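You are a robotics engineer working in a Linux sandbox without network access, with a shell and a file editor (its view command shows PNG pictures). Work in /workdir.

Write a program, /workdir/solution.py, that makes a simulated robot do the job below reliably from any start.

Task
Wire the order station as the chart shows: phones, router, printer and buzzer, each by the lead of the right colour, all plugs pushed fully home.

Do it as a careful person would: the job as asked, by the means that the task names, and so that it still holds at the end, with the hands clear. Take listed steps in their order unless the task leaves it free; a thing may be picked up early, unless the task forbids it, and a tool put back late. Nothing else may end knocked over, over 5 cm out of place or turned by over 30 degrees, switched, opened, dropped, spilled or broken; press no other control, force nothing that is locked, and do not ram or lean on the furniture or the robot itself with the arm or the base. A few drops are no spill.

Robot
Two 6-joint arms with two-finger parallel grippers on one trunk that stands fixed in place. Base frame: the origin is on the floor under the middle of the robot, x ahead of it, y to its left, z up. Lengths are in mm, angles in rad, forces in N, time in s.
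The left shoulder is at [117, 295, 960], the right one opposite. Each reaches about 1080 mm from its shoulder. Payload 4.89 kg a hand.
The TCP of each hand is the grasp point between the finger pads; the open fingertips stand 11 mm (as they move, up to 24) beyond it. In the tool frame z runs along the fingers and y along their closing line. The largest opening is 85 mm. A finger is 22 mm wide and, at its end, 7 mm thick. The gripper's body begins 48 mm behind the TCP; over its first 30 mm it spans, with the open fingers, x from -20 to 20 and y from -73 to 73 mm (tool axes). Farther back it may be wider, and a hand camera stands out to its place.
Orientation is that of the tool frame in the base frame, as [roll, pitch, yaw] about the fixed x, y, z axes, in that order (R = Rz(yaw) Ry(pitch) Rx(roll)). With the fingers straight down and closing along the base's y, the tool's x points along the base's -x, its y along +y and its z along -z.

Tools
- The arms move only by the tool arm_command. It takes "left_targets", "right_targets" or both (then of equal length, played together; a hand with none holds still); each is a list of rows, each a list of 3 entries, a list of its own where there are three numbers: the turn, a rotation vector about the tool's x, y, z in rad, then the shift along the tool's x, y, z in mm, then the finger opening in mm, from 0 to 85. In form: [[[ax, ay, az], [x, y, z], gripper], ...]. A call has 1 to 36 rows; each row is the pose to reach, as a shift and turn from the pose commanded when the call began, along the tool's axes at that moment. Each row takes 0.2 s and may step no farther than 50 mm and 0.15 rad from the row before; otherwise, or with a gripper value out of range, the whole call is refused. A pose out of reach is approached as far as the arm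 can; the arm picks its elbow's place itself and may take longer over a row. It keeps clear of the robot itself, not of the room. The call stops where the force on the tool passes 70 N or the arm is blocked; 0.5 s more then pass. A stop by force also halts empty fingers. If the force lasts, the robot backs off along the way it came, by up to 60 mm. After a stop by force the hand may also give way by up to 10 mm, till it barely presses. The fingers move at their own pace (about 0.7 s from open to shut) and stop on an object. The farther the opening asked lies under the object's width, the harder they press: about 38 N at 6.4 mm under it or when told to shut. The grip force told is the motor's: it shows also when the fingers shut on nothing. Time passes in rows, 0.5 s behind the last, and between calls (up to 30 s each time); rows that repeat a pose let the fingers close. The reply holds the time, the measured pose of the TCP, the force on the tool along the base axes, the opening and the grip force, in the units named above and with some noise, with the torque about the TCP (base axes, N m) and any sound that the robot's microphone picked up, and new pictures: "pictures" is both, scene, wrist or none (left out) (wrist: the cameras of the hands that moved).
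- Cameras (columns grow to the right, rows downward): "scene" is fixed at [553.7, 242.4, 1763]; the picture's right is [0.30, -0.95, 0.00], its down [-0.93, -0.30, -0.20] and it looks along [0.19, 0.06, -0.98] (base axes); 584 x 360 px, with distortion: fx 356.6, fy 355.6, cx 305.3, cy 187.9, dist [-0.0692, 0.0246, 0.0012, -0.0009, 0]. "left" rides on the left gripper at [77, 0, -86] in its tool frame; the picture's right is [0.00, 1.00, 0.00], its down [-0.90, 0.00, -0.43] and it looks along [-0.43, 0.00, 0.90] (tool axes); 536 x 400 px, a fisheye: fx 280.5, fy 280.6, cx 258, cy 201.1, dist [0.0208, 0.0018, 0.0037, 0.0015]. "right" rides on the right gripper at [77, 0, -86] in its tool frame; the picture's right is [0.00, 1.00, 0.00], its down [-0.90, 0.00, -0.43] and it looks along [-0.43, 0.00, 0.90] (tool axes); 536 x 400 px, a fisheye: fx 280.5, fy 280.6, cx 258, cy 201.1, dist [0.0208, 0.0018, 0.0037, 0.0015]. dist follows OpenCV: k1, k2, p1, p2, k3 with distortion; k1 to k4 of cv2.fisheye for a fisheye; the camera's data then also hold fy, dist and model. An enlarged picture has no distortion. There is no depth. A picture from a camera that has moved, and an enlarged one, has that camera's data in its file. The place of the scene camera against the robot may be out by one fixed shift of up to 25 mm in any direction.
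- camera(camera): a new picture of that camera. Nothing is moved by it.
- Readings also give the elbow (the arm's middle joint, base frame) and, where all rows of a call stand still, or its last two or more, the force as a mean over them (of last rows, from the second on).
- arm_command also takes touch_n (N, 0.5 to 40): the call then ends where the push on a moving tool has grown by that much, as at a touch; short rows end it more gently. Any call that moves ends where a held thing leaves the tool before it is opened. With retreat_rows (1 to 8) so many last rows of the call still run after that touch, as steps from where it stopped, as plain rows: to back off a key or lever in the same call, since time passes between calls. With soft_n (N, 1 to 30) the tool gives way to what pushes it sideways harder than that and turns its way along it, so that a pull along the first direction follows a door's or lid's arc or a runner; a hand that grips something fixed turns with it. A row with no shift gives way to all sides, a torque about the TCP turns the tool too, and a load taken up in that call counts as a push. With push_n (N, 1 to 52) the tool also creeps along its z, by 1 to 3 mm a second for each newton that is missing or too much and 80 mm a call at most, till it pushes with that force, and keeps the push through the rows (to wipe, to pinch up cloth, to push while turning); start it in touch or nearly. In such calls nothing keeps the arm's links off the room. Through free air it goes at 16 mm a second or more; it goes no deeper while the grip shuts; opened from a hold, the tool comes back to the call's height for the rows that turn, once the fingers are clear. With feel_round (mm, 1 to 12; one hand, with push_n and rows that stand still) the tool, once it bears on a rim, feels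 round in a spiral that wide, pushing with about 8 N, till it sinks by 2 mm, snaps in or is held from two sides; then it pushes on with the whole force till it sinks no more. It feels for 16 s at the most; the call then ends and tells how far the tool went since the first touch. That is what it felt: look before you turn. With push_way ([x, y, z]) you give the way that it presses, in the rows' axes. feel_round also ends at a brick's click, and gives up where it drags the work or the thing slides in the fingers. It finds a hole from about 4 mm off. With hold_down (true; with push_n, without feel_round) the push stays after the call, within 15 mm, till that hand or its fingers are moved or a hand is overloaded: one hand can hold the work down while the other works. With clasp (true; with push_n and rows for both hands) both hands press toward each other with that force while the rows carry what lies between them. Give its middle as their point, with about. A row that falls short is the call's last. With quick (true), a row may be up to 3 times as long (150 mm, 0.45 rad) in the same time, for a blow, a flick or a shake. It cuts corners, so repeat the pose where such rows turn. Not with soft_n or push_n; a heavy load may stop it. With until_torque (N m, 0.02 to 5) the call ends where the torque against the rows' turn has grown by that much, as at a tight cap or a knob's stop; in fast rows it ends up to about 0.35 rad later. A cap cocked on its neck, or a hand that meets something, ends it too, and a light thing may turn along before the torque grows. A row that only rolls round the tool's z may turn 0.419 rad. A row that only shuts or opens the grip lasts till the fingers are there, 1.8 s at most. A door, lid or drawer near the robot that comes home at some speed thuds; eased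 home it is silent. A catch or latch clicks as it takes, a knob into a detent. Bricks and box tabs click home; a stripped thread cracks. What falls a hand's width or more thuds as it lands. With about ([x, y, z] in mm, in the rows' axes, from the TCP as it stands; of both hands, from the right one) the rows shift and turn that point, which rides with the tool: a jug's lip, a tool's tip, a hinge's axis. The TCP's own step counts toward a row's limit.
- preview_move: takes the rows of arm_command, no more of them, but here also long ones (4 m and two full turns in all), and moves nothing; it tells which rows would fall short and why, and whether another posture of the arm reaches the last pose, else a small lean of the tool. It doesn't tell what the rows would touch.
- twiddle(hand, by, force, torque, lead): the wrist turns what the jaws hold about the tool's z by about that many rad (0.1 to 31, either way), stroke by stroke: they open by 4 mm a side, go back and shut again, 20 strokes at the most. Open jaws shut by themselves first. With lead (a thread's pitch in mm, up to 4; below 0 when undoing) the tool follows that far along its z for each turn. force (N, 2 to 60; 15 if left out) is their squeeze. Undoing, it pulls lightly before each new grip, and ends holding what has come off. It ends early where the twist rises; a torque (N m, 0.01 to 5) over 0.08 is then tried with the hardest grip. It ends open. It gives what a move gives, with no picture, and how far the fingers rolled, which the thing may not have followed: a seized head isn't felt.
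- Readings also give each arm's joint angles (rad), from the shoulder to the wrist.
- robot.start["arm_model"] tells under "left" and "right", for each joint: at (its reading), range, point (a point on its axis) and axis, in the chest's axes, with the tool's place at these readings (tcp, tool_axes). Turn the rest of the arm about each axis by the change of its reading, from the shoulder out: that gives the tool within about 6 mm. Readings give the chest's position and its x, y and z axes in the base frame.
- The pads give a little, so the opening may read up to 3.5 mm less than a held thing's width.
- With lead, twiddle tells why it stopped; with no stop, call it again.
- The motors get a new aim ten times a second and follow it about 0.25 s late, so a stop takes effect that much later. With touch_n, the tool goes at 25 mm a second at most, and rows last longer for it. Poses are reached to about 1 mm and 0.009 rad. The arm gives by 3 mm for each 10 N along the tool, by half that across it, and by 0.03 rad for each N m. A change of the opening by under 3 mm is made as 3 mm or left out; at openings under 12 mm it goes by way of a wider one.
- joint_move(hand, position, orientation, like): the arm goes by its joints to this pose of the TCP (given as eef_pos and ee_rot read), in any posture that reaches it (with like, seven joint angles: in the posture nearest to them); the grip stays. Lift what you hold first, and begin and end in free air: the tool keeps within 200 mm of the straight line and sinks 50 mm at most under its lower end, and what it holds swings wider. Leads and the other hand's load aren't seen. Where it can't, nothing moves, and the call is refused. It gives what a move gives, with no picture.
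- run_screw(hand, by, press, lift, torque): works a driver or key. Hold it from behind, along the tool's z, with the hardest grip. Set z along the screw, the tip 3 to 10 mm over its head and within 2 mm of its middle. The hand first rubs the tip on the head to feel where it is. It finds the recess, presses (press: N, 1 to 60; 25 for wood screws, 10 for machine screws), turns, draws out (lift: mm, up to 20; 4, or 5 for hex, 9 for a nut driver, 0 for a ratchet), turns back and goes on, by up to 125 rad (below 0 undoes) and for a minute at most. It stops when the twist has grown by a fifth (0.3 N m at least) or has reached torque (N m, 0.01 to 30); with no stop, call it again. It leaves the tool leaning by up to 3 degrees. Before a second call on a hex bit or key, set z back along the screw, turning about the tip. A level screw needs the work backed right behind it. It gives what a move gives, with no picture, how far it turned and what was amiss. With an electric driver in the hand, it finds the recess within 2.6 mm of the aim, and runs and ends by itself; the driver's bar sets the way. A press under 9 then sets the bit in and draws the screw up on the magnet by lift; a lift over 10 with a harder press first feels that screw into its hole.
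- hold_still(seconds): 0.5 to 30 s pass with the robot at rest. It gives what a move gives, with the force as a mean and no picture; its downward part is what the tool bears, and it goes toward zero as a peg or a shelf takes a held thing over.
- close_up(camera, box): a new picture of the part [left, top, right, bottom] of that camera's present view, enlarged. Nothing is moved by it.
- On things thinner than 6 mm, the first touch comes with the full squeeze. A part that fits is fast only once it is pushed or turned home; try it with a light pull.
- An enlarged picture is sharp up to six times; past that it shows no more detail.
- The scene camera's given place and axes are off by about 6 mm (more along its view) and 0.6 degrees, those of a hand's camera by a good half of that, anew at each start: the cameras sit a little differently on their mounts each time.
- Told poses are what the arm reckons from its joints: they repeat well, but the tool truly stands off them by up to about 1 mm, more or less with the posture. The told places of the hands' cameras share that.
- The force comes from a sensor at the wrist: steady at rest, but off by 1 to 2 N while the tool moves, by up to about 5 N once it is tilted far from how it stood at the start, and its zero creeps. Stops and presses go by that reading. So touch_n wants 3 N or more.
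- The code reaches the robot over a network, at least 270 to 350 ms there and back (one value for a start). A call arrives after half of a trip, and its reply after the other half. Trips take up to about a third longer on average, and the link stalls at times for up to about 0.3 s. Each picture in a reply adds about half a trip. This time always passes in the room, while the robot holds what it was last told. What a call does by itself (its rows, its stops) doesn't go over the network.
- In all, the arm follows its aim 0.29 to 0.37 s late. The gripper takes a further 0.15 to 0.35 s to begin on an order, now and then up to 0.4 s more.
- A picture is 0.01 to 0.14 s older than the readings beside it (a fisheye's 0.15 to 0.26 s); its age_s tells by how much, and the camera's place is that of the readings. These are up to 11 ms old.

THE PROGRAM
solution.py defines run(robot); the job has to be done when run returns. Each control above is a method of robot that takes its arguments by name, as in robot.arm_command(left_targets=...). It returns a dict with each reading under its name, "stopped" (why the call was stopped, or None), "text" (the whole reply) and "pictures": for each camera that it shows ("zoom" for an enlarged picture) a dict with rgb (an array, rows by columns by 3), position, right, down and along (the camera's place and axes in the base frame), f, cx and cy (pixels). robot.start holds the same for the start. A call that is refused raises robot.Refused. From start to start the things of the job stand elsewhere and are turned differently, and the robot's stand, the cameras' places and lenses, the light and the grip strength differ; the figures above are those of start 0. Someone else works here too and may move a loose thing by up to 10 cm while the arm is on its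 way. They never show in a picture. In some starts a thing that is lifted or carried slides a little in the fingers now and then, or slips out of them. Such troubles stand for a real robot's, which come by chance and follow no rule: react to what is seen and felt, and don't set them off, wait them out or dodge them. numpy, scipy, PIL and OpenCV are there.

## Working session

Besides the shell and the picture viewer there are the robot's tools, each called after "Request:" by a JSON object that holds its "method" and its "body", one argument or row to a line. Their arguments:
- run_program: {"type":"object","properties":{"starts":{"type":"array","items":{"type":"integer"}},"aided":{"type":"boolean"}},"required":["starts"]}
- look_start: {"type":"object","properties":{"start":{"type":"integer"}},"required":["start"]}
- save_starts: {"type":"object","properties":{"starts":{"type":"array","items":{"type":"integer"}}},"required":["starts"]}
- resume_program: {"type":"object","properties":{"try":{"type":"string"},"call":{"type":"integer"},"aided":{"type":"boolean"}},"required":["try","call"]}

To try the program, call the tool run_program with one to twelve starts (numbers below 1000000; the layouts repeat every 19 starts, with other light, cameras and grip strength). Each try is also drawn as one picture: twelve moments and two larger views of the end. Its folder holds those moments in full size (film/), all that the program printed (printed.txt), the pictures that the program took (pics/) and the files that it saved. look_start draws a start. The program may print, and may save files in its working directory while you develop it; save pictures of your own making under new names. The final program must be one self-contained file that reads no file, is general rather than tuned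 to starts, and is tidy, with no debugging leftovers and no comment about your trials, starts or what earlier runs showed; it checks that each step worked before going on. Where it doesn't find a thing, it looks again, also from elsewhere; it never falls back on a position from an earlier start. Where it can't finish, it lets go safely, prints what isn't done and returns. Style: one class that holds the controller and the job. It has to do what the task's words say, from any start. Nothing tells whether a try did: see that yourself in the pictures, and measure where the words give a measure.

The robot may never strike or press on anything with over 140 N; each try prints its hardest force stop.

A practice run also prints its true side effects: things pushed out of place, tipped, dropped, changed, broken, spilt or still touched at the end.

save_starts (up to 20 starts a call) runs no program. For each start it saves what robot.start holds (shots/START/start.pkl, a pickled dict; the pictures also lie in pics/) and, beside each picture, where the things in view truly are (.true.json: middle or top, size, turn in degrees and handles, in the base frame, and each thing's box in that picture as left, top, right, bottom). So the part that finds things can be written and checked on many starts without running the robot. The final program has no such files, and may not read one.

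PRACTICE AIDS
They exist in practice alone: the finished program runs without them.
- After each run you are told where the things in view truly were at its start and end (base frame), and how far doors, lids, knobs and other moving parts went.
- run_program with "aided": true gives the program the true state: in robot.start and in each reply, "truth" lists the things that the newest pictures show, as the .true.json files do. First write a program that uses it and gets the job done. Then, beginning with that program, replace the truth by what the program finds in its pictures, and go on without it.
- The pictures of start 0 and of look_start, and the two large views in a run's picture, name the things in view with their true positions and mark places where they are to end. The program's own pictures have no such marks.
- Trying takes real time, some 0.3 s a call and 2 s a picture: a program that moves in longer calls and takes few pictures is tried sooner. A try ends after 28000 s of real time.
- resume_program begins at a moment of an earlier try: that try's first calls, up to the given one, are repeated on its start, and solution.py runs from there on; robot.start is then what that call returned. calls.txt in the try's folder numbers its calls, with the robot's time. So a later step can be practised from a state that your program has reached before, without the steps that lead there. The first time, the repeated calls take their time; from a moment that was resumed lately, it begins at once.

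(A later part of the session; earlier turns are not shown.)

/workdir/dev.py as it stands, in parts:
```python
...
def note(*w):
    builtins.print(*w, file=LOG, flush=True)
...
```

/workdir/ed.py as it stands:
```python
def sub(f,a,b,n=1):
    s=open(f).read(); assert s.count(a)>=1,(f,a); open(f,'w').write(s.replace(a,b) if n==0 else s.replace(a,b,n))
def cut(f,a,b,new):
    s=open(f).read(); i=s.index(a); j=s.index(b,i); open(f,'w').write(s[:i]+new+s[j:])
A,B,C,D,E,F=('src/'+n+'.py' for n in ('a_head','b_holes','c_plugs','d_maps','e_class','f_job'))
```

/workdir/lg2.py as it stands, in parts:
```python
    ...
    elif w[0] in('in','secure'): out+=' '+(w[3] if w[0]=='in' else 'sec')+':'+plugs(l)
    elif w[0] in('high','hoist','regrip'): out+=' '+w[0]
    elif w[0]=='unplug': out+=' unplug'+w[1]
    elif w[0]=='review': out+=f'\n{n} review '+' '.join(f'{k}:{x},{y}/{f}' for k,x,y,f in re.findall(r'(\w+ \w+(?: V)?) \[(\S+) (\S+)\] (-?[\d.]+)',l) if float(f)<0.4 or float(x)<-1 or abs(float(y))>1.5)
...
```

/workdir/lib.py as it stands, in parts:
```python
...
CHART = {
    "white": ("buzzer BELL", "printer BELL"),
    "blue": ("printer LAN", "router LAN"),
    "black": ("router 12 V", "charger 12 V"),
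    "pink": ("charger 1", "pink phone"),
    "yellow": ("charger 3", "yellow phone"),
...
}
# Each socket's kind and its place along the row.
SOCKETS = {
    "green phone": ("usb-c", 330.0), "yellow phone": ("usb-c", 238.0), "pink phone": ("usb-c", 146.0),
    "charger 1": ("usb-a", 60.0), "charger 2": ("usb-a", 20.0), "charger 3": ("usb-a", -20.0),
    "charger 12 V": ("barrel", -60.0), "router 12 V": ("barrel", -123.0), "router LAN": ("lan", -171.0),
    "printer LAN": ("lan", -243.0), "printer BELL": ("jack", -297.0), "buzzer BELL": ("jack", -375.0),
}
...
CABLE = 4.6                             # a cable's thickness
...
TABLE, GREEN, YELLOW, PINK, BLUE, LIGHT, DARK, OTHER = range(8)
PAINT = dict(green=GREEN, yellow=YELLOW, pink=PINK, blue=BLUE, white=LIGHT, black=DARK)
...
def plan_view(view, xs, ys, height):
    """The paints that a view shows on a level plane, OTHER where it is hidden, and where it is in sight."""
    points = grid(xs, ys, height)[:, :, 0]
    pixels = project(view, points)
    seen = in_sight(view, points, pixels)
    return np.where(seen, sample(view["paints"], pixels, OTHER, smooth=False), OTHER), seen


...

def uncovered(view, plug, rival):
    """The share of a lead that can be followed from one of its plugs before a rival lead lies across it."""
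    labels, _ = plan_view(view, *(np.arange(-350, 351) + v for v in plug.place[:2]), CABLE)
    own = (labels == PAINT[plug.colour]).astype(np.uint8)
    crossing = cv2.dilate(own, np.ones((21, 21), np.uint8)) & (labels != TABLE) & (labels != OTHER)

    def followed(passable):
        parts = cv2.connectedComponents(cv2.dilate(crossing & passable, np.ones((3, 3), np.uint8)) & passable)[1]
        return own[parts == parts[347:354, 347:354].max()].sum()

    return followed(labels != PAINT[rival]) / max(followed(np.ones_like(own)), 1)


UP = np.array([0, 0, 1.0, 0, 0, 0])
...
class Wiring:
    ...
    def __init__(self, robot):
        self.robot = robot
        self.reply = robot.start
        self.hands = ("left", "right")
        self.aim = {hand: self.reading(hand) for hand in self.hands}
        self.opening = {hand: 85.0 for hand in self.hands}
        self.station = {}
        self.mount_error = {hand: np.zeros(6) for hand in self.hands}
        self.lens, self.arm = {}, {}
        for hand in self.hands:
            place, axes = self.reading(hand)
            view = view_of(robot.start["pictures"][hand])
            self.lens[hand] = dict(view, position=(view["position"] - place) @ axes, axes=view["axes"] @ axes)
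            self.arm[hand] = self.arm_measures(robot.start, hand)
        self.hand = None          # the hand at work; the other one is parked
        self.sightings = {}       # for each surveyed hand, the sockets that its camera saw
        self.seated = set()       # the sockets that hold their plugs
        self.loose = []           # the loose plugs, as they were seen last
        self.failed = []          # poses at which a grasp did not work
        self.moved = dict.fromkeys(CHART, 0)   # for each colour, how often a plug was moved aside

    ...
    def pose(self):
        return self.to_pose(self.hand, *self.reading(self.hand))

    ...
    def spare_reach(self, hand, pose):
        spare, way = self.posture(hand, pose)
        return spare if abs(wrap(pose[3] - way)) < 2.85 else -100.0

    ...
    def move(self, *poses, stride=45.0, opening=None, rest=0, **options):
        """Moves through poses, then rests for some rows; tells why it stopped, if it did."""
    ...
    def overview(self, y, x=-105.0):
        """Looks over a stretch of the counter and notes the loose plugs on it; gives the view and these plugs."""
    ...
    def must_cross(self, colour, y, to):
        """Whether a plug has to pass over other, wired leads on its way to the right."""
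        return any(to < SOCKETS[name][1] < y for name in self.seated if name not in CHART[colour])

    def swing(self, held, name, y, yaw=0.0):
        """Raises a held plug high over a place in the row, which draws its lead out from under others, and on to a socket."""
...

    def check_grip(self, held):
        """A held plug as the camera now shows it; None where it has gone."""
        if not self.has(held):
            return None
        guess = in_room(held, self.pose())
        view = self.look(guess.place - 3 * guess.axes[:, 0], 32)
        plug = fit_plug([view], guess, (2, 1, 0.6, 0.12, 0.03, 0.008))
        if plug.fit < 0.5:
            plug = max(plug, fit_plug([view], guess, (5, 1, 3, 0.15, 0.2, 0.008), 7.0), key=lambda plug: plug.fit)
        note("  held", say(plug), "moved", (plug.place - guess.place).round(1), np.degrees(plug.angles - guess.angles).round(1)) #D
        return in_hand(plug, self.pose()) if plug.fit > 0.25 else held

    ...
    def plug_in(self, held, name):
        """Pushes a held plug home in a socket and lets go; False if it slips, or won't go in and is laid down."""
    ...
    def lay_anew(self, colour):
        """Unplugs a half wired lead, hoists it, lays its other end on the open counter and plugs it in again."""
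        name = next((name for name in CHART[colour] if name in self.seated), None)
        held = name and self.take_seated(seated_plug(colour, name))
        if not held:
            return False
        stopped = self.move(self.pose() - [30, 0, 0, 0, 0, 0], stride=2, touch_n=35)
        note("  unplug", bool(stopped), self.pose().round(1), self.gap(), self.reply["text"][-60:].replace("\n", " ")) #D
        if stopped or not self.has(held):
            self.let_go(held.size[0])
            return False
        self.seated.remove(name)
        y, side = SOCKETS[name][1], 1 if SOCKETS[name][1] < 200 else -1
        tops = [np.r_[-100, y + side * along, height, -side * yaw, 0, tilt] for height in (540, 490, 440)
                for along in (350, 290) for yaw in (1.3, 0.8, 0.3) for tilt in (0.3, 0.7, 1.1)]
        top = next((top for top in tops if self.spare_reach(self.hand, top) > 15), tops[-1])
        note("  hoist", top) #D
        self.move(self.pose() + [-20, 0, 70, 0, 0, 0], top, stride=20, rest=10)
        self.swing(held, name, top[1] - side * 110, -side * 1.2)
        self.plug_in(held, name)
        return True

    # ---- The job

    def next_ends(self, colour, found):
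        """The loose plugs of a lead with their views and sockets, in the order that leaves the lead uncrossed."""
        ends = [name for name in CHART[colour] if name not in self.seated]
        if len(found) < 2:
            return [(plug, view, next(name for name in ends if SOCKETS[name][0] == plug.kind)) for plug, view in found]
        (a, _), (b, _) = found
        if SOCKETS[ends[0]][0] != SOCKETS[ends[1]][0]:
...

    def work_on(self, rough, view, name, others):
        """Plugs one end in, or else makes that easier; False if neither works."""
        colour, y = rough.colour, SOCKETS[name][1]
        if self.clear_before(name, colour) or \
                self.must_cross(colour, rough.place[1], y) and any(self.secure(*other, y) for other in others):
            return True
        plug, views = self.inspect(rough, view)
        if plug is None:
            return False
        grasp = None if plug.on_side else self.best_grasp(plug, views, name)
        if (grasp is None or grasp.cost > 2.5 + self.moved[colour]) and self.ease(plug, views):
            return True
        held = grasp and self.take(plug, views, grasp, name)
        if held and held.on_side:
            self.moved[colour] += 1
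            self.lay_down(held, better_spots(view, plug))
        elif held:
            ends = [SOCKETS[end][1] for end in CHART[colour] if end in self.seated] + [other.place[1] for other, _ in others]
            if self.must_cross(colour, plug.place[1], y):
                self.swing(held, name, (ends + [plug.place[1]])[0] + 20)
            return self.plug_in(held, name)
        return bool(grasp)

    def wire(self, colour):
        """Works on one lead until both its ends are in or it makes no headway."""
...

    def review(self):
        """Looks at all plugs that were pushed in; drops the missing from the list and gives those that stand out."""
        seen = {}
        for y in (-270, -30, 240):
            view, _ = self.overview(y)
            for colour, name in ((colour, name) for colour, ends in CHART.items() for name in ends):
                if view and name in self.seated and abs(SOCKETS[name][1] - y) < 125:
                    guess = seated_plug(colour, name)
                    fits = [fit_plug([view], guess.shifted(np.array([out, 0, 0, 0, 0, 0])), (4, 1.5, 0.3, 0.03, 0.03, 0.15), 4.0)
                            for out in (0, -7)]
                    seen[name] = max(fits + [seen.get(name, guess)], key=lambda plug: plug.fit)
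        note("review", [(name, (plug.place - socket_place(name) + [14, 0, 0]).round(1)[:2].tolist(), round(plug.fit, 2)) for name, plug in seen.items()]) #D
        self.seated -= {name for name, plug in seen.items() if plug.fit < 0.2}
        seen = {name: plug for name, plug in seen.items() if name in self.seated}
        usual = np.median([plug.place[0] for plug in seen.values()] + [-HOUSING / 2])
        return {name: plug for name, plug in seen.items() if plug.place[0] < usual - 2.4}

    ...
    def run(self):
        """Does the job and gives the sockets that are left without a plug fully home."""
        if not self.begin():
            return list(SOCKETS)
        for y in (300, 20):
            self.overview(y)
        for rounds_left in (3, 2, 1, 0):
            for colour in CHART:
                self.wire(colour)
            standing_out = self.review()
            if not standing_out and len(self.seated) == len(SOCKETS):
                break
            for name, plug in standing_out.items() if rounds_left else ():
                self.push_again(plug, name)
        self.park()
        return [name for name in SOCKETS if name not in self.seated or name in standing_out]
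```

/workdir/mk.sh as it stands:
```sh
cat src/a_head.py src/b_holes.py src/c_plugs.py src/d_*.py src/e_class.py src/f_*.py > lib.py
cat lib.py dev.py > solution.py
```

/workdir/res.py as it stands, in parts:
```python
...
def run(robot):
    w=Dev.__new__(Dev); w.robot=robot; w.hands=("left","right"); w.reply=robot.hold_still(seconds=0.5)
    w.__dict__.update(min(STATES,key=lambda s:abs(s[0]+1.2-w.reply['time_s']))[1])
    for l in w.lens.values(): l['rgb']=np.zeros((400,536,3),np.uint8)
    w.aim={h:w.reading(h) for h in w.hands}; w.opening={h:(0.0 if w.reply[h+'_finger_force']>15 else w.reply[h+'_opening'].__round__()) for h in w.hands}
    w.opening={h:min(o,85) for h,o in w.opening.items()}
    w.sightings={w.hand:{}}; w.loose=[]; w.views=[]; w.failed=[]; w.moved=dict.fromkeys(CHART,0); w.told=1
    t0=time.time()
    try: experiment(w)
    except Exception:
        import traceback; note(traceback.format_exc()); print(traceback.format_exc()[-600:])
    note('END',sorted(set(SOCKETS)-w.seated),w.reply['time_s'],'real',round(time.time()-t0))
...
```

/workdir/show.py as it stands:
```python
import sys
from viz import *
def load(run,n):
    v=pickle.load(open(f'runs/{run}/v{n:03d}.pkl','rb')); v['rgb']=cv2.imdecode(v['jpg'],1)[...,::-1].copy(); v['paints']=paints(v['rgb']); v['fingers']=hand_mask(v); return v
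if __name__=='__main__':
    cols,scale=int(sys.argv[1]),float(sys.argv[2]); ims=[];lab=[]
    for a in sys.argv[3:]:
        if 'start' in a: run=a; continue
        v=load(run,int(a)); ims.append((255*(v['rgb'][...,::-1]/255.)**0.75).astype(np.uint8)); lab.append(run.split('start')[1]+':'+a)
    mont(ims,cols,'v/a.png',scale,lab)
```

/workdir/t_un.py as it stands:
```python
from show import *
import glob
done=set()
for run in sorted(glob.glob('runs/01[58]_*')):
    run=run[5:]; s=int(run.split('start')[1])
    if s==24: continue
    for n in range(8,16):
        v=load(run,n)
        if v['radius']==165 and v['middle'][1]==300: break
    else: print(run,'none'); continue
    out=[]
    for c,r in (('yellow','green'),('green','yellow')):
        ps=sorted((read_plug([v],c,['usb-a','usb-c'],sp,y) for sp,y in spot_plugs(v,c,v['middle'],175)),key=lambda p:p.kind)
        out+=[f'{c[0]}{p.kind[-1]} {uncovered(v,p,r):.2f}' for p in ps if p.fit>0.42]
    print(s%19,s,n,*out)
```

View /workdir/v/a.png

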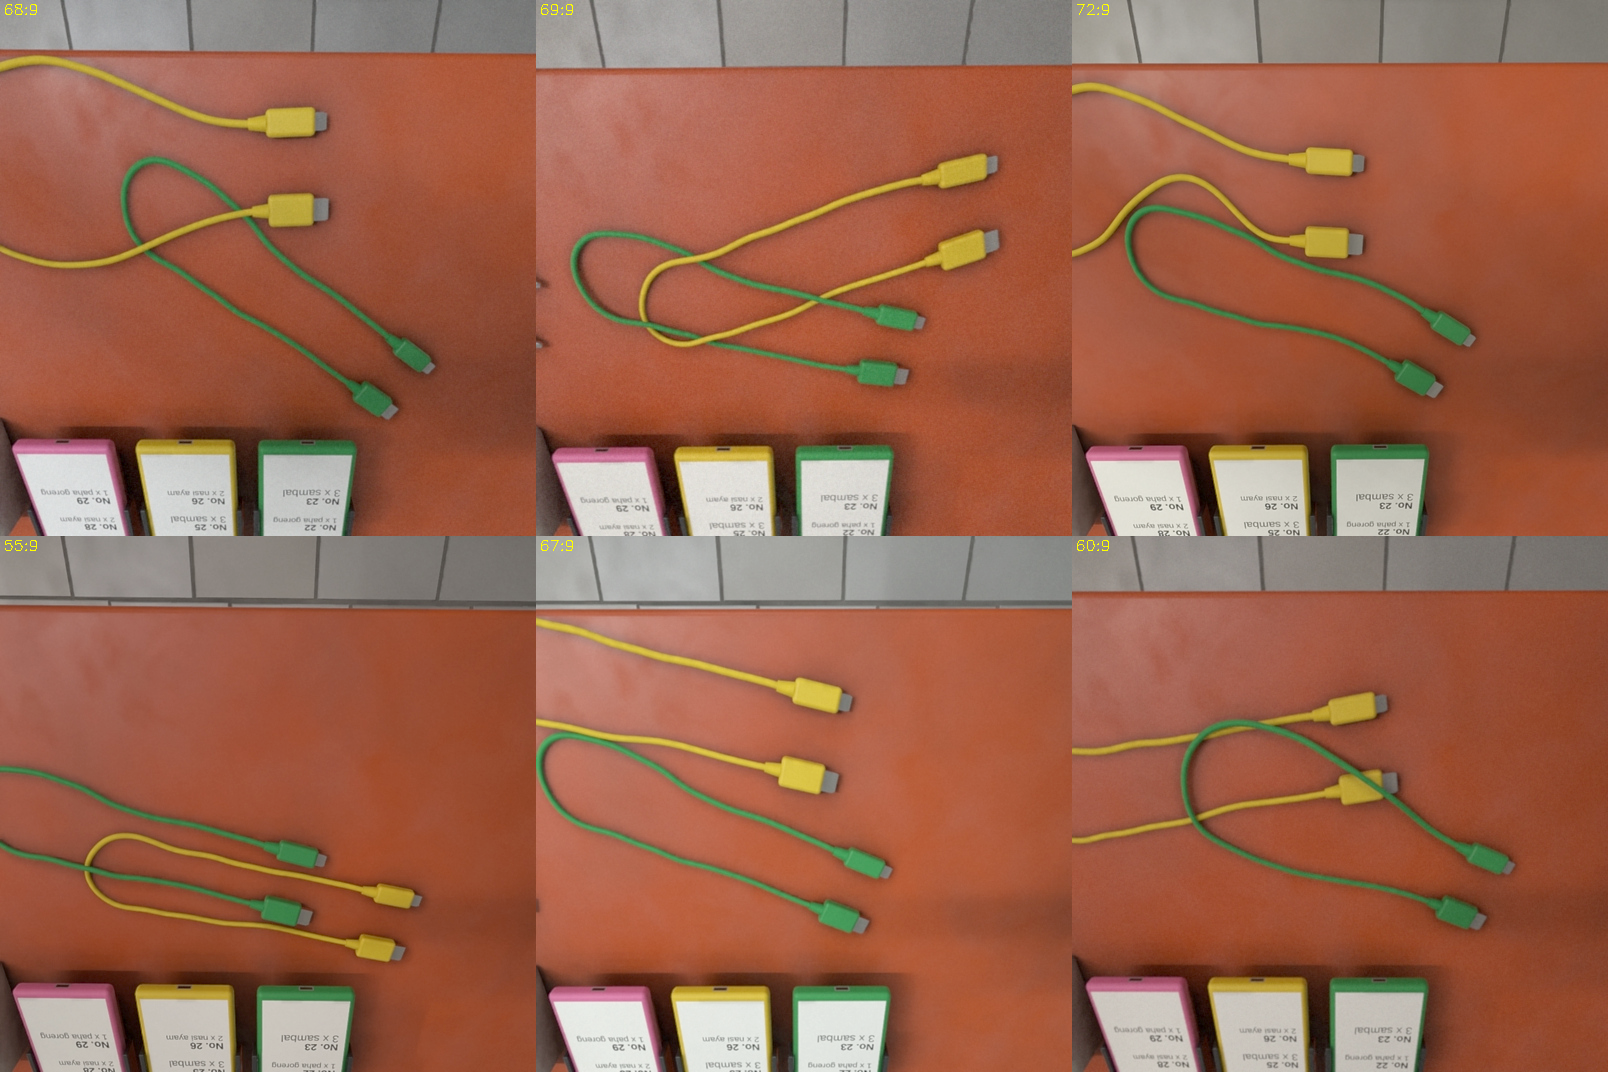

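```bash
cd /workdir && cat > p1.py <<'EOF'
from ed import *
sub(D,'''    own = (labels == PAINT[plug.colour]).astype(np.uint8)
''','''    own = cv2.morphologyEx((labels == PAINT[plug.colour]).astype(np.uint8), cv2.MORPH_OPEN, np.ones((2, 2), np.uint8))
''')
cut(F,'''        y, side = SOCKETS[name][1], 1 if''','''    # ---- The job''','''        self.hoist(held, name)
        self.plug_in(held, name)
        return True

''')
sub(F,'''    def check_grip(self, held):''','''    def draw_out(self):
        """Carries a held plug low along the row to the right, which draws its lead out of one that it is woven into."""
        ends = [np.r_[-130, y, 120, yaw, 0, tilt] for y in (-340, -260, -180, -100) for yaw in (-1.2, -0.6) for tilt in (0.3, 0.7)]
        end = next((end for end in ends if self.spare_reach(self.hand, end) > 15), ends[-1])
        note("  drawout", end) #D
        self.move(np.r_[-130, self.pose()[1] - 60, end[2], self.pose()[3:]], end, stride=12)

    def hoist(self, held, name):
        """Hoists a held plug till its whole lead hangs, and lays the other end on the open counter on the way to a socket."""
        y, side = SOCKETS[name][1], 1 if SOCKETS[name][1] < 200 else -1
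        tops = [np.r_[-100, y + side * along, height, -side * yaw, 0, tilt] for height in (540, 490, 440)
                for along in (350, 290) for yaw in (1.3, 0.8, 0.3) for tilt in (0.3, 0.7, 1.1)]
        top = next((top for top in tops if self.spare_reach(self.hand, top) > 15), tops[-1])
        note("  hoist", top) #D
        self.move(self.pose() + [-20, 0, 70, 0, 0, 0], top, stride=20, rest=10)
        self.swing(held, name, top[1] - side * 110, -side * 1.2)

    def check_grip(self, held):''')
sub(F,'def work_on(self, rough, view, name, others):','def work_on(self, rough, view, name, others, woven=False):')
sub(F,'''            if self.must_cross(colour, plug.place[1], y):
                self.swing(''','''            if woven:
                self.draw_out()
                self.hoist(held, name)
            elif self.must_cross(colour, plug.place[1], y):
                self.swing(''')
sub(F,'''    def review(self):''','''    def upper_first(self, pair):
        """Two leads in the order to wire them, the upper one first; where they are interwoven, one is drawn out."""
        for _ in range(3):
            known = [plug.place[1] for plug in self.loose if plug.colour in pair]
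            if not known or any(self.seated.intersection(CHART[colour]) for colour in pair):
                break
            view, plugs = self.overview(np.clip(max(known) - 130, 0, 330))
            shares = [(uncovered(view, plug, rival), plug) for colour, rival in (pair, pair[::-1])
                      for plug in plugs if plug.colour == colour]
            note("  shares", [(plug.colour, plug.kind, round(share, 2)) for share, plug in shares]) #D
            covered = {plug.colour for share, plug in shares if share < 0.75}
            if len(covered) < 2:
                return sorted(pair, key=lambda colour: colour in covered)
            _, plug = max(shares, key=lambda item: item[0])
            self.work_on(*self.next_ends(plug.colour, [(plug, view)])[0], [], woven=True)
        return sorted(pair, key=lambda colour: self.seated.isdisjoint(CHART[colour]))

    def review(self):''')
sub(F,'''            for colour in CHART:
                self.wire(colour)
''','''            for colour in SHORT_RUNS:
                self.wire(colour)
            for colour in self.upper_first(LONG_RUNS):
                self.wire(colour)
''')
sub(A,'''# Each socket's kind''','''# The leads in the order of work; the long runs go across the others, so they come last.
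SHORT_RUNS, LONG_RUNS = ("white", "blue", "black", "pink"), ("yellow", "green")
# Each socket's kind''')
EOF
python3 p1.py && sh mk.sh && python3 t_un.py | sort -n | grep -v "ya 1.00 yc 1.00 ga 1.00 gc 1.00"; cat > e5.py <<'EOF'
def experiment(w):
    w.opening[w.hand]=85
    w.overview(330)
    for c in w.upper_first(LONG_RUNS): w.wire(c)
    w.review()
EOF
python3 res.py e5.py 018_start69 51 018_start60 58; sed -i "s/in('high','hoist','regrip')/in('high','hoist','regrip','drawout')/; s/    elif w\[0\]=='unplug'/    elif w[0]=='shares': out+='\\\\n'+l\n    elif w[0]=='unplug'/" lg2.py
```

```text
0 19 9 ya 1.00 yc 1.00 ga 0.91 gc 0.94
1 58 9 ya 1.00 yc 1.00 ga 0.95 gc 0.95
2 21 9 ya 1.00 yc 1.00 ga 0.93 gc 0.90
2 59 9 ya 1.00 yc 1.00 ga 0.94 gc 0.90
3 60 9 ya 0.64 yc 0.59 ga 0.92 gc 0.92
4 23 9 ya 1.00 yc 1.00 ga 0.90 gc 0.87
5 62 9 ya 1.00 yc 1.00 ga 0.94 gc 0.86
6 63 9 ya 1.00 yc 1.00 ga 0.92 gc 0.85
7 64 9 ya 1.00 yc 1.00 ga 0.99 gc 0.95
8 27 9 ya 1.00 yc 1.00 ga 0.92 gc 0.92
9 28 9 ya 1.00 yc 1.00 ga 0.89 gc 0.90
10 67 9 ya 0.98 yc 1.00 ga 0.97 gc 0.97
11 68 9 ya 0.99 yc 1.00 ga 0.47 gc 0.35
12 31 9 ya 0.32 yc 0.47 ga 0.35 gc 0.32
12 69 9 ya 0.32 yc 0.48 ga 0.35 gc 0.32
13 32 9 ya 1.00 yc 1.00 ga 0.94 gc 0.94
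14 33 9 ya 1.00 yc 1.00 ga 0.89 gc 0.89
15 34 9 ya 1.00 yc 1.00 ga 0.93 gc 0.93
15 72 9 ya 1.00 yc 1.00 ga 0.93 gc 0.93
16 73 9 ya 1.00 yc 1.00 ga 0.93 gc 0.93
17 55 9 ya 0.54 yc 0.46 ga 0.93 gc 0.95
18 37 9 ya 1.00 yc 1.00 ga 0.94 gc 0.98
18 75 9 ya 1.00 yc 1.00 ga 0.93 gc 0.97
018_start69 call 178 time 391.8
018_start60 call 209 time 457.7
```

```bash
cd /workdir && cat > p1.py <<'EOF'
from ed import *
s=open(D).read(); s=s[:s.index('def uncovered')]+'''def uncovered(view, plug, rival):
    """How much of a lead shows from one of its plugs on before a rival lead lies across it, and how much beyond."""
    labels, _ = plan_view(view, *(np.arange(-350, 351) + v for v in plug.place[:2]), CABLE)
    own = cv2.medianBlur((labels == PAINT[plug.colour]).astype(np.uint8), 3) & (labels == PAINT[plug.colour])
    crossing = cv2.dilate(own, np.ones((21, 21), np.uint8)) & (labels != TABLE) & (labels != OTHER)

    def followed(passable):
        parts = cv2.connectedComponents(cv2.dilate(crossing & passable, np.ones((3, 3), np.uint8)) & passable)[1]
        return own[parts == parts[347:354, 347:354].max()].sum() / CABLE

    before = followed(labels != PAINT[rival])
    return before, followed(np.ones_like(own)) - before
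'''; open(D,'w').write(s)
cut(F,'            shares = [(uncovered','            self.work_on(*self.next','''            ends = [(*uncovered(view, plug, rival), plug) for colour, rival in (pair, pair[::-1])
                    for plug in plugs if plug.colour == colour]
            note("  shares", [(plug.colour, plug.kind, round(a), round(b)) for a, b, plug in ends]) #D
            covered = {plug.colour for _, beyond, plug in ends if beyond > 60}
            if len(covered) < 2:
                return sorted(pair, key=lambda colour: colour in covered)
            plug = max(ends, key=lambda end: end[0])[2]
''')
EOF
python3 p1.py && sed -i "s/{uncovered(v,p,r):.2f}/{np.array(uncovered(v,p,r)).astype(int)}/" t_un.py && sh mk.sh && python3 t_un.py | sort -n -u; python3 res.py e5.py 018_start69 51 018_start60 58
```

```text
0 19 9 ya [226   0] yc [187   0] ga [288   0] gc [230   0]
1 58 9 ya [639   0] yc [637   0] ga [505   0] gc [507   0]
2 21 9 ya [636   0] yc [636   0] ga [158   0] gc [404   0]
3 60 9 ya [176  96] yc [126  84] ga [527   0] gc [525   0]
4 23 9 ya [216   0] yc [189   0] ga [245   0] gc [257   0]
5 62 9 ya [313   0] yc [232   0] ga [252   0] gc [277   0]
6 63 9 ya [433   0] yc [434   0] ga [230   0] gc [253   0]
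7 64 9 ya [230   0] yc [187   0] ga [142   0] gc [387   0]
8 27 9 ya [629   0] yc [628   0] ga [525   0] gc [532   0]
9 28 9 ya [612   0] yc [610   0] ga [538   0] gc [547   0]
10 67 9 ya [258   0] yc [219   0] ga [551   0] gc [549   0]
11 68 9 ya [293   0] yc [217   0] ga [250 270] gc [187 337]
12 31 9 ya [206 445] yc [310 342] ga [202 341] gc [185 356]
13 32 9 ya [289   0] yc [247   0] ga [301   0] gc [296   0]
14 33 9 ya [221   0] yc [186   0] ga [542   0] gc [570   0]
15 34 9 ya [282   0] yc [203   0] ga [515   0] gc [514   0]
16 73 9 ya [233   0] yc [171   0] ga [512   0] gc [512   0]
17 55 9 ya [360 305] yc [309 359] ga [270   0] gc [221   0]
18 37 9 ya [633   0] yc [637   0] ga [221   0] gc [184   0]
018_start69 call 178 time 391.8
018_start60 call 209 time 457.7
```

Request:
{"method": "resume_program", "body": {
  "try": "018_start69",
  "call": 178
}}

```text
start 69: the program ran to its end; ended at 755 s after 159 calls; force stops 0; side effects: none; picture: runs/019_start69/film.png
truly, at the start (base frame, mm): green lead middle [718.0, 582.0, 744.0]; green plug middle [769.0, 700.0, 745.0], turned -7.0 degrees; green plug middle [727.0, 709.0, 745.0], turned -12.0 degrees; yellow lead middle [699.0, 623.0, 744.0]; yellow plug middle [684.0, 748.0, 745.0], turned 18.0 degrees; yellow plug middle [640.0, 739.0, 744.0], turned 11.0 degrees; pink lead middle [731.0, 211.0, 743.0]; pink plug middle [739.0, 320.0, 745.0], turned -3.0 degrees; pink plug middle [695.0, 320.0, 744.0], turned -3.0 degrees; black lead middle [682.0, 316.0, 742.0]; black plug middle [739.0, 432.0, 746.0], turned -16.0 degrees; black plug middle [697.0, 444.0, 746.0], turned -16.0 degrees; blue lead middle [716.0, -17.0, 744.0]; blue plug middle [770.0, 107.0, 746.0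], turned -23.0 degrees; blue plug middle [740.0, 103.0, 746.0], turned -21.0 degrees; white lead middle [674.0, 9.0, 742.0]
truly, at the end (base frame, mm): green lead middle [721.0, 513.0, 766.0]; green plug middle [800.0, 365.0, 780.0], turned 90.0 degrees; green plug middle [799.0, 675.0, 780.0], turned 90.0 degrees; yellow lead middle [706.0, 462.0, 762.0]; yellow plug middle [800.0, 327.0, 780.0], turned -95.0 degrees; yellow plug middle [799.0, 583.0, 780.0], turned -90.0 degrees; pink lead middle [720.0, 442.0, 758.0]; pink plug middle [800.0, 405.0, 780.0], turned -90.0 degrees; pink plug middle [799.0, 491.0, 780.0], turned -90.0 degrees; black lead middle [750.0, 340.0, 766.0]; black plug middle [799.0, 223.0, 780.0], turned -93.0 degrees; black plug middle [788.0, 284.0, 747.0], turned -128.0 degrees; blue lead middle [676.0, 140.0, 758.0]; blue plug middle [803.0, 102.0, 780.0], turned -90.0 degrees; blue plug middle [802.0, 174.0, 780.0], turned -90.0 degrees; white lead middle [676.0, 13.0, 759.0]
```

Request:
{"method": "resume_program", "body": {
  "try": "018_start60",
  "call": 209
}}

```text
start 60: the program ran to its end; ended at 648 s after 89 calls; force stops 0; side effects: none; picture: runs/020_start60/film.png
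truly, at the start (base frame, mm): green lead middle [708.0, 676.0, 745.0]; green plug middle [775.0, 783.0, 745.0], turned -21.0 degrees; green plug middle [734.0, 798.0, 744.0], turned -21.0 degrees; yellow lead middle [686.0, 579.0, 742.0]; yellow plug middle [688.0, 709.0, 745.0], turned 9.0 degrees; yellow plug middle [645.0, 700.0, 744.0], turned 9.0 degrees; pink lead middle [727.0, 235.0, 742.0]; pink plug middle [767.0, 358.0, 745.0], turned -8.0 degrees; pink plug middle [723.0, 363.0, 744.0], turned -8.0 degrees; black lead middle [612.0, 293.0, 742.0]; black plug middle [669.0, 408.0, 746.0], turned -16.0 degrees; black plug middle [627.0, 421.0, 746.0], turned -16.0 degrees; blue lead middle [716.0, 53.0, 743.0]; blue plug middle [760.0, 175.0, 746.0], turned -10.0 degrees; blue plug middle [717.0, 182.0, 746.0], turned -10.0 degrees; white lead middle [744.0, -39.0, 742.0]
truly, at the end (base frame, mm): green lead middle [704.0, 569.0, 762.0]; green plug middle [800.0, 415.0, 780.0], turned -90.0 degrees; green plug middle [799.0, 725.0, 780.0], turned -90.0 degrees; yellow lead middle [692.0, 503.0, 760.0]; yellow plug middle [800.0, 375.0, 780.0], turned -90.0 degrees; yellow plug middle [799.0, 633.0, 780.0], turned -90.0 degrees; pink lead middle [677.0, 492.0, 755.0]; pink plug middle [800.0, 455.0, 780.0], turned -90.0 degrees; pink plug middle [799.0, 541.0, 780.0], turned -90.0 degrees; black lead middle [676.0, 309.0, 758.0]; black plug middle [801.0, 272.0, 780.0], turned -90.0 degrees; black plug middle [801.0, 335.0, 780.0], turned -90.0 degrees; blue lead middle [679.0, 174.0, 757.0]; blue plug middle [802.0, 152.0, 780.0], turned -90.0 degrees; blue plug middle [802.0, 224.0, 780.0], turned -90.0 degrees; white lead middle [678.0, 77.0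, 758.0]
```

```bash
cd /workdir && python3 lg2.py 019_start69; python3 lg2.py 020_start60; ls runs/019_start69/*.pkl | wc -l; python3 - <<'EOF'
import glob,pickle
print([int(f[-7:-4]) for f in sorted(glob.glob('/workdir/runs/019_start69/v*.pkl')) if pickle.load(open(f,'rb'))['radius']==165])
EOF
```

```text
shares [yellow usb-c 313 343 yellow usb-a 211 445 green usb-a 201 334 green usb-c 182 352] G0.84 G0.09 g drawout hoist high OK
10 yel usb-a(-158,-61,5;-29°.55) G5.76 slide(6,0.1)>-134,-60 z9.6
12 yel usb-a(-136,-64,5;-41°.69) G5.28 push(-4,0.05)>-121,-54
14 yel usb-a(-120,-48,5;-33°.57) G7.68 slide(6,0.1)>-85,-53
16 yel usb-a(-97,-59,5;-38°.72) G0.6 G0.57 g OK
21 gre usb-a(-92,-107,5;-58°.81) usb-cS(-87,9,6;40°.58) GL5.05 GL4.69 STOP[1 0 10]
24 gre usb-a(-93,-107,5;-58°.81) usb-cS(-88,9,6;39°.66) push(-4,0.05)>-93,84 z3.5 pushstop
26 gre usb-a(-97,-99,5;-63°.79) usb-cS(-92,25,6;52°.67) GL3.79 GL3.55 GRIP9.9/9.0f2 lay[-66 68]
STOPPED pop [-93. 91. 41. 1. -1. 0.]
29 gre usb-c(-69,120,4;62°.87) usb-a(-106,-81,5;-66°.80) G0.79 G0.24 g OK
34 gre usb-a(-148,21,5;-98°.79) G2.03 hov:usb-a(-148,21,5;-98°.69) G1.61 g held0.82,[-3,0,0],[0,-1,0] OK
41 review router 12 V:-0.2,0.7/0.38 charger 12 V:-1.5,0.9/0.11
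END [charger 12 V] 754.5 real 854

shares [yellow usb-c 124 107 yellow usb-a 177 112 green usb-a 523 0 green usb-c 525 0]
3 gre usb-c(-80,406,4;68°.81) usb-a(-39,390,5;69°.69) G0.46 G0.75 g high OK
8 gre usb-c(-92,383,4;82°.74) G0.69 G0.17 g held0.98,[2,0,0],[0,-1,-1] OK
13 yel usb-c(-170,308,5;99°.88) usb-a(-126,315,5;99°.87) G0.07 G0.0 g high OK
18 yel usb-c(-169,299,4;80°.90) G0.24 G0.09 g OK
25 review router 12 V:2.0,0.3/0.39
END [] 647.7 real 362
41
[1, 2, 7, 8, 9, 10, 12, 14, 16, 21, 24, 26, 29, 34, 39, 40, 41]
```

```bash
cd /workdir && python3 show.py 3 0.9 019_start69 2 7 9 10 21 40
```

```text
(no output)
```

View /workdir/v/a.png

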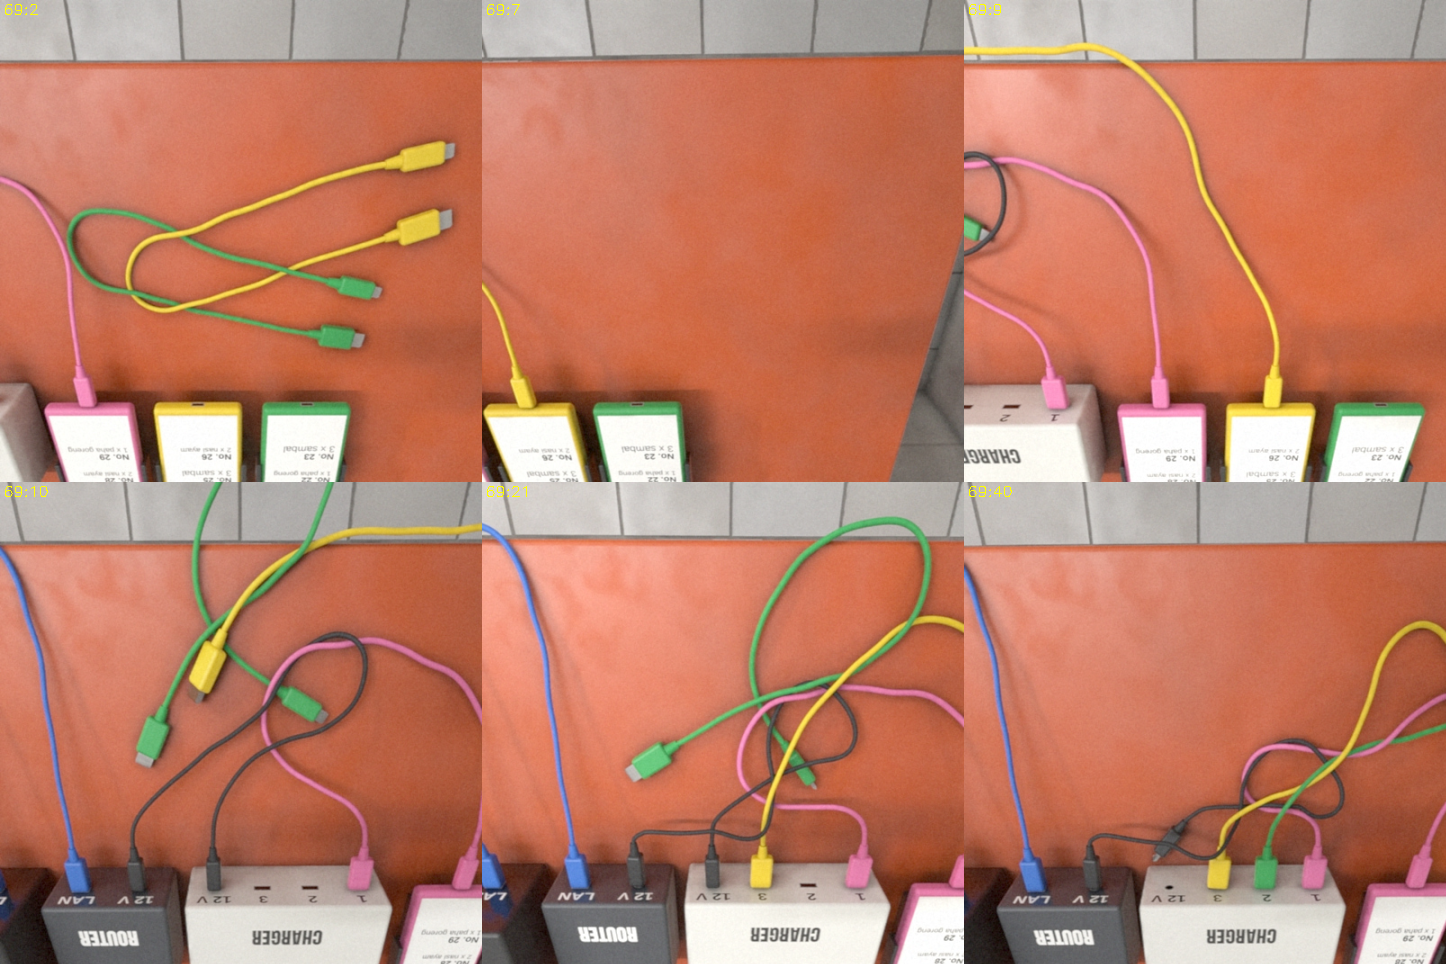

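```bash
cd /workdir && cat > p1.py <<'EOF'
from ed import *
cut(F,'    def draw_out','    def hoist','')
sub(F,'''                self.draw_out()
''','')
cut(F,'''    def upper_first''','''    def review''','''    def upper_first(self, pair):
        """Two leads in the order to wire them, the upper one first; notes it if they are interwoven."""
        known = [plug.place[1] for plug in self.loose if plug.colour in pair]
        if not known or any(self.seated.intersection(CHART[colour]) for colour in pair):
            return pair
        view, plugs = self.overview(np.clip(max(known) - 130, 0, 330))
        under = {colour for colour, rival in (pair, pair[::-1]) for plug in plugs
                 if plug.colour == colour and covered_length(view, plug, rival) > 60}
        note("  shares", under) #D
        self.woven = under if len(under) == 2 else set()
        return sorted(pair, key=lambda colour: colour in under)

''')
sub(F,', woven=False','')
sub(F,'''            if woven:
''','''            if colour in self.woven:
                self.woven = set()
''')
sub(E,'''        self.failed = []   ''','''        self.woven = set()        # loose leads that pass both over and under each other
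        self.failed = []   ''')
sub(D,'''def uncovered(view, plug, rival):
    """How much of a lead shows from one of its plugs on before a rival lead lies across it, and how much beyond."""''','''def covered_length(view, plug, rival):
    """How much of a lead, followed from one of its plugs, shows beyond the first place where a rival lies across it."""''')
sub(D,'''    before = followed(labels != PAINT[rival])
    return before, followed(np.ones_like(own)) - before
''','''    return followed(np.ones_like(own)) - followed(labels != PAINT[rival])
''')
sub('res.py','w.told=1','w.woven=set()')
EOF
python3 p1.py; python3 res.py e5.py 018_start69 51 015_start31 51
```

```text
018_start69 call 178 time 391.8
015_start31 call 178 time 375.8
```

Request:
{"method": "resume_program", "body": {
  "try": "018_start69",
  "call": 178
}}

```text
start 69: the program ran to its end; ended at 938 s after 241 calls; force stops 0; side effects: none; picture: runs/021_start69/film.png
truly, at the start (base frame, mm): green lead middle [718.0, 582.0, 744.0]; green plug middle [769.0, 700.0, 745.0], turned -7.0 degrees; green plug middle [727.0, 709.0, 745.0], turned -12.0 degrees; yellow lead middle [699.0, 623.0, 744.0]; yellow plug middle [684.0, 748.0, 745.0], turned 18.0 degrees; yellow plug middle [640.0, 739.0, 744.0], turned 11.0 degrees; pink lead middle [731.0, 211.0, 743.0]; pink plug middle [739.0, 320.0, 745.0], turned -3.0 degrees; pink plug middle [695.0, 320.0, 744.0], turned -3.0 degrees; black lead middle [682.0, 316.0, 742.0]; black plug middle [739.0, 432.0, 746.0], turned -16.0 degrees; black plug middle [697.0, 444.0, 746.0], turned -16.0 degrees; blue lead middle [716.0, -17.0, 744.0]; blue plug middle [770.0, 107.0, 746.0], turned -23.0 degrees; blue plug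 middle [740.0, 103.0, 746.0], turned -21.0 degrees; white lead middle [674.0, 9.0, 742.0]
truly, at the end (base frame, mm): green lead middle [713.0, 516.0, 764.0]; green plug middle [800.0, 365.0, 780.0], turned -90.0 degrees; green plug middle [799.0, 675.0, 780.0], turned 90.0 degrees; yellow lead middle [726.0, 457.0, 784.0]; yellow plug middle [799.0, 324.0, 781.0], turned -89.0 degrees; yellow plug middle [798.0, 580.0, 780.0], turned -82.0 degrees; pink lead middle [695.0, 414.0, 756.0]; pink plug middle [800.0, 405.0, 780.0], turned -90.0 degrees; pink plug middle [799.0, 491.0, 780.0], turned -90.0 degrees; black lead middle [701.0, 313.0, 764.0]; black plug middle [801.0, 222.0, 780.0], turned -91.0 degrees; black plug middle [801.0, 285.0, 780.0], turned -90.0 degrees; blue lead middle [676.0, 140.0, 758.0]; blue plug middle [803.0, 102.0, 780.0], turned -90.0 degrees; blue plug middle [802.0, 174.0, 780.0], turned -90.0 degrees; white lead middle [676.0, 13.0, 759.0]
```

```bash
cd /workdir && python3 lg2.py 021_start69; cat > ov.py <<'EOF'
import glob,pickle,sys
print([(int(f[-7:-4]),int(v['middle'][1])) for f in sorted(glob.glob(f'/workdir/runs/{sys.argv[1]}/v*.pkl')) if (v:=pickle.load(open(f,'rb')))['radius']==165])
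EOF
python3 ov.py 021_start69
```

```text
shares {green yellow}
3 yel usb-c(-175,395,5;101°.87) usb-a(-131,403,5;108°.85) G0.65 G0.0 g hoist high OK
8 yel usb-c(-75,284,4;102°.87) G1.15 G0.34 g OK
13 gre usb-c(-171,259,4;62°.88) usb-cS(-123,291,6;63°.66) G1.06 G0.62 g OK
18 gre usb-aS(-101,358,8;116°.81) GL0.84 GL0.0 g lay[-115 373]
21 gre usb-aS(-102,372,8;40°.71) push(-4,0.05)>-112,388
23 gre usb-aS(-119,383,8;57°.75) GL0.24 GL0.0 g lay[-125 396]
26 gre usb-aS(-120,393,8;50°.73) cable44c0.7 p1.9
29 gre usb-aS(-101,391,8;73°.74) slide(6,0.1)>-111,407
31 gre usb-aS(-101,405,8;73°.78) GL0.72 GL0.0 g lay[-87 420] regrip
STOPPED pop [-49. 331. 38. -0. -0. 0.] unplugFalse hoist high OK
42 gre usb-a(-118,41,5;-38°.42) G3.41 slide(6,0.1)>-134,20 z2.4
44 gre usb-a(-136,18,5;-45°.71) G9.29 push(-4,0.05)>-150,-47
46 gre usb-aS(-144,1,8;-72°.79) GL9.2 GL8.99 GRIP2.6/10.0f2
49 gre usb-aS(-147,24,8;-61°.81) cable64c5.0 p2.9
52 gre usb-a(-119,29,5;-34°.58) G3.92 G3.91 STOP[0 0 2] g OK
59 review router 12 V:1.9,-0.1/0.36 yellow phone:-0.6,-3.0/0.58
END [] 936.8 real 1275
[(1, 330), (2, 272), (3, 398), (8, 395), (13, 274), (18, 290), (21, 368), (23, 372), (26, 399), (29, 392), (31, 391), (36, 420), (37, 440), (38, 200), (39, -19), (40, -239), (41, -400), (42, 440), (44, 20), (46, 18), (49, 0), (52, 23), (57, -270), (58, -30), (59, 240)]
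```

```bash
cd /workdir && python3 show.py 4 0.75 021_start69 8 13 18 21 23 31 39 59
```

```text
(no output)
```

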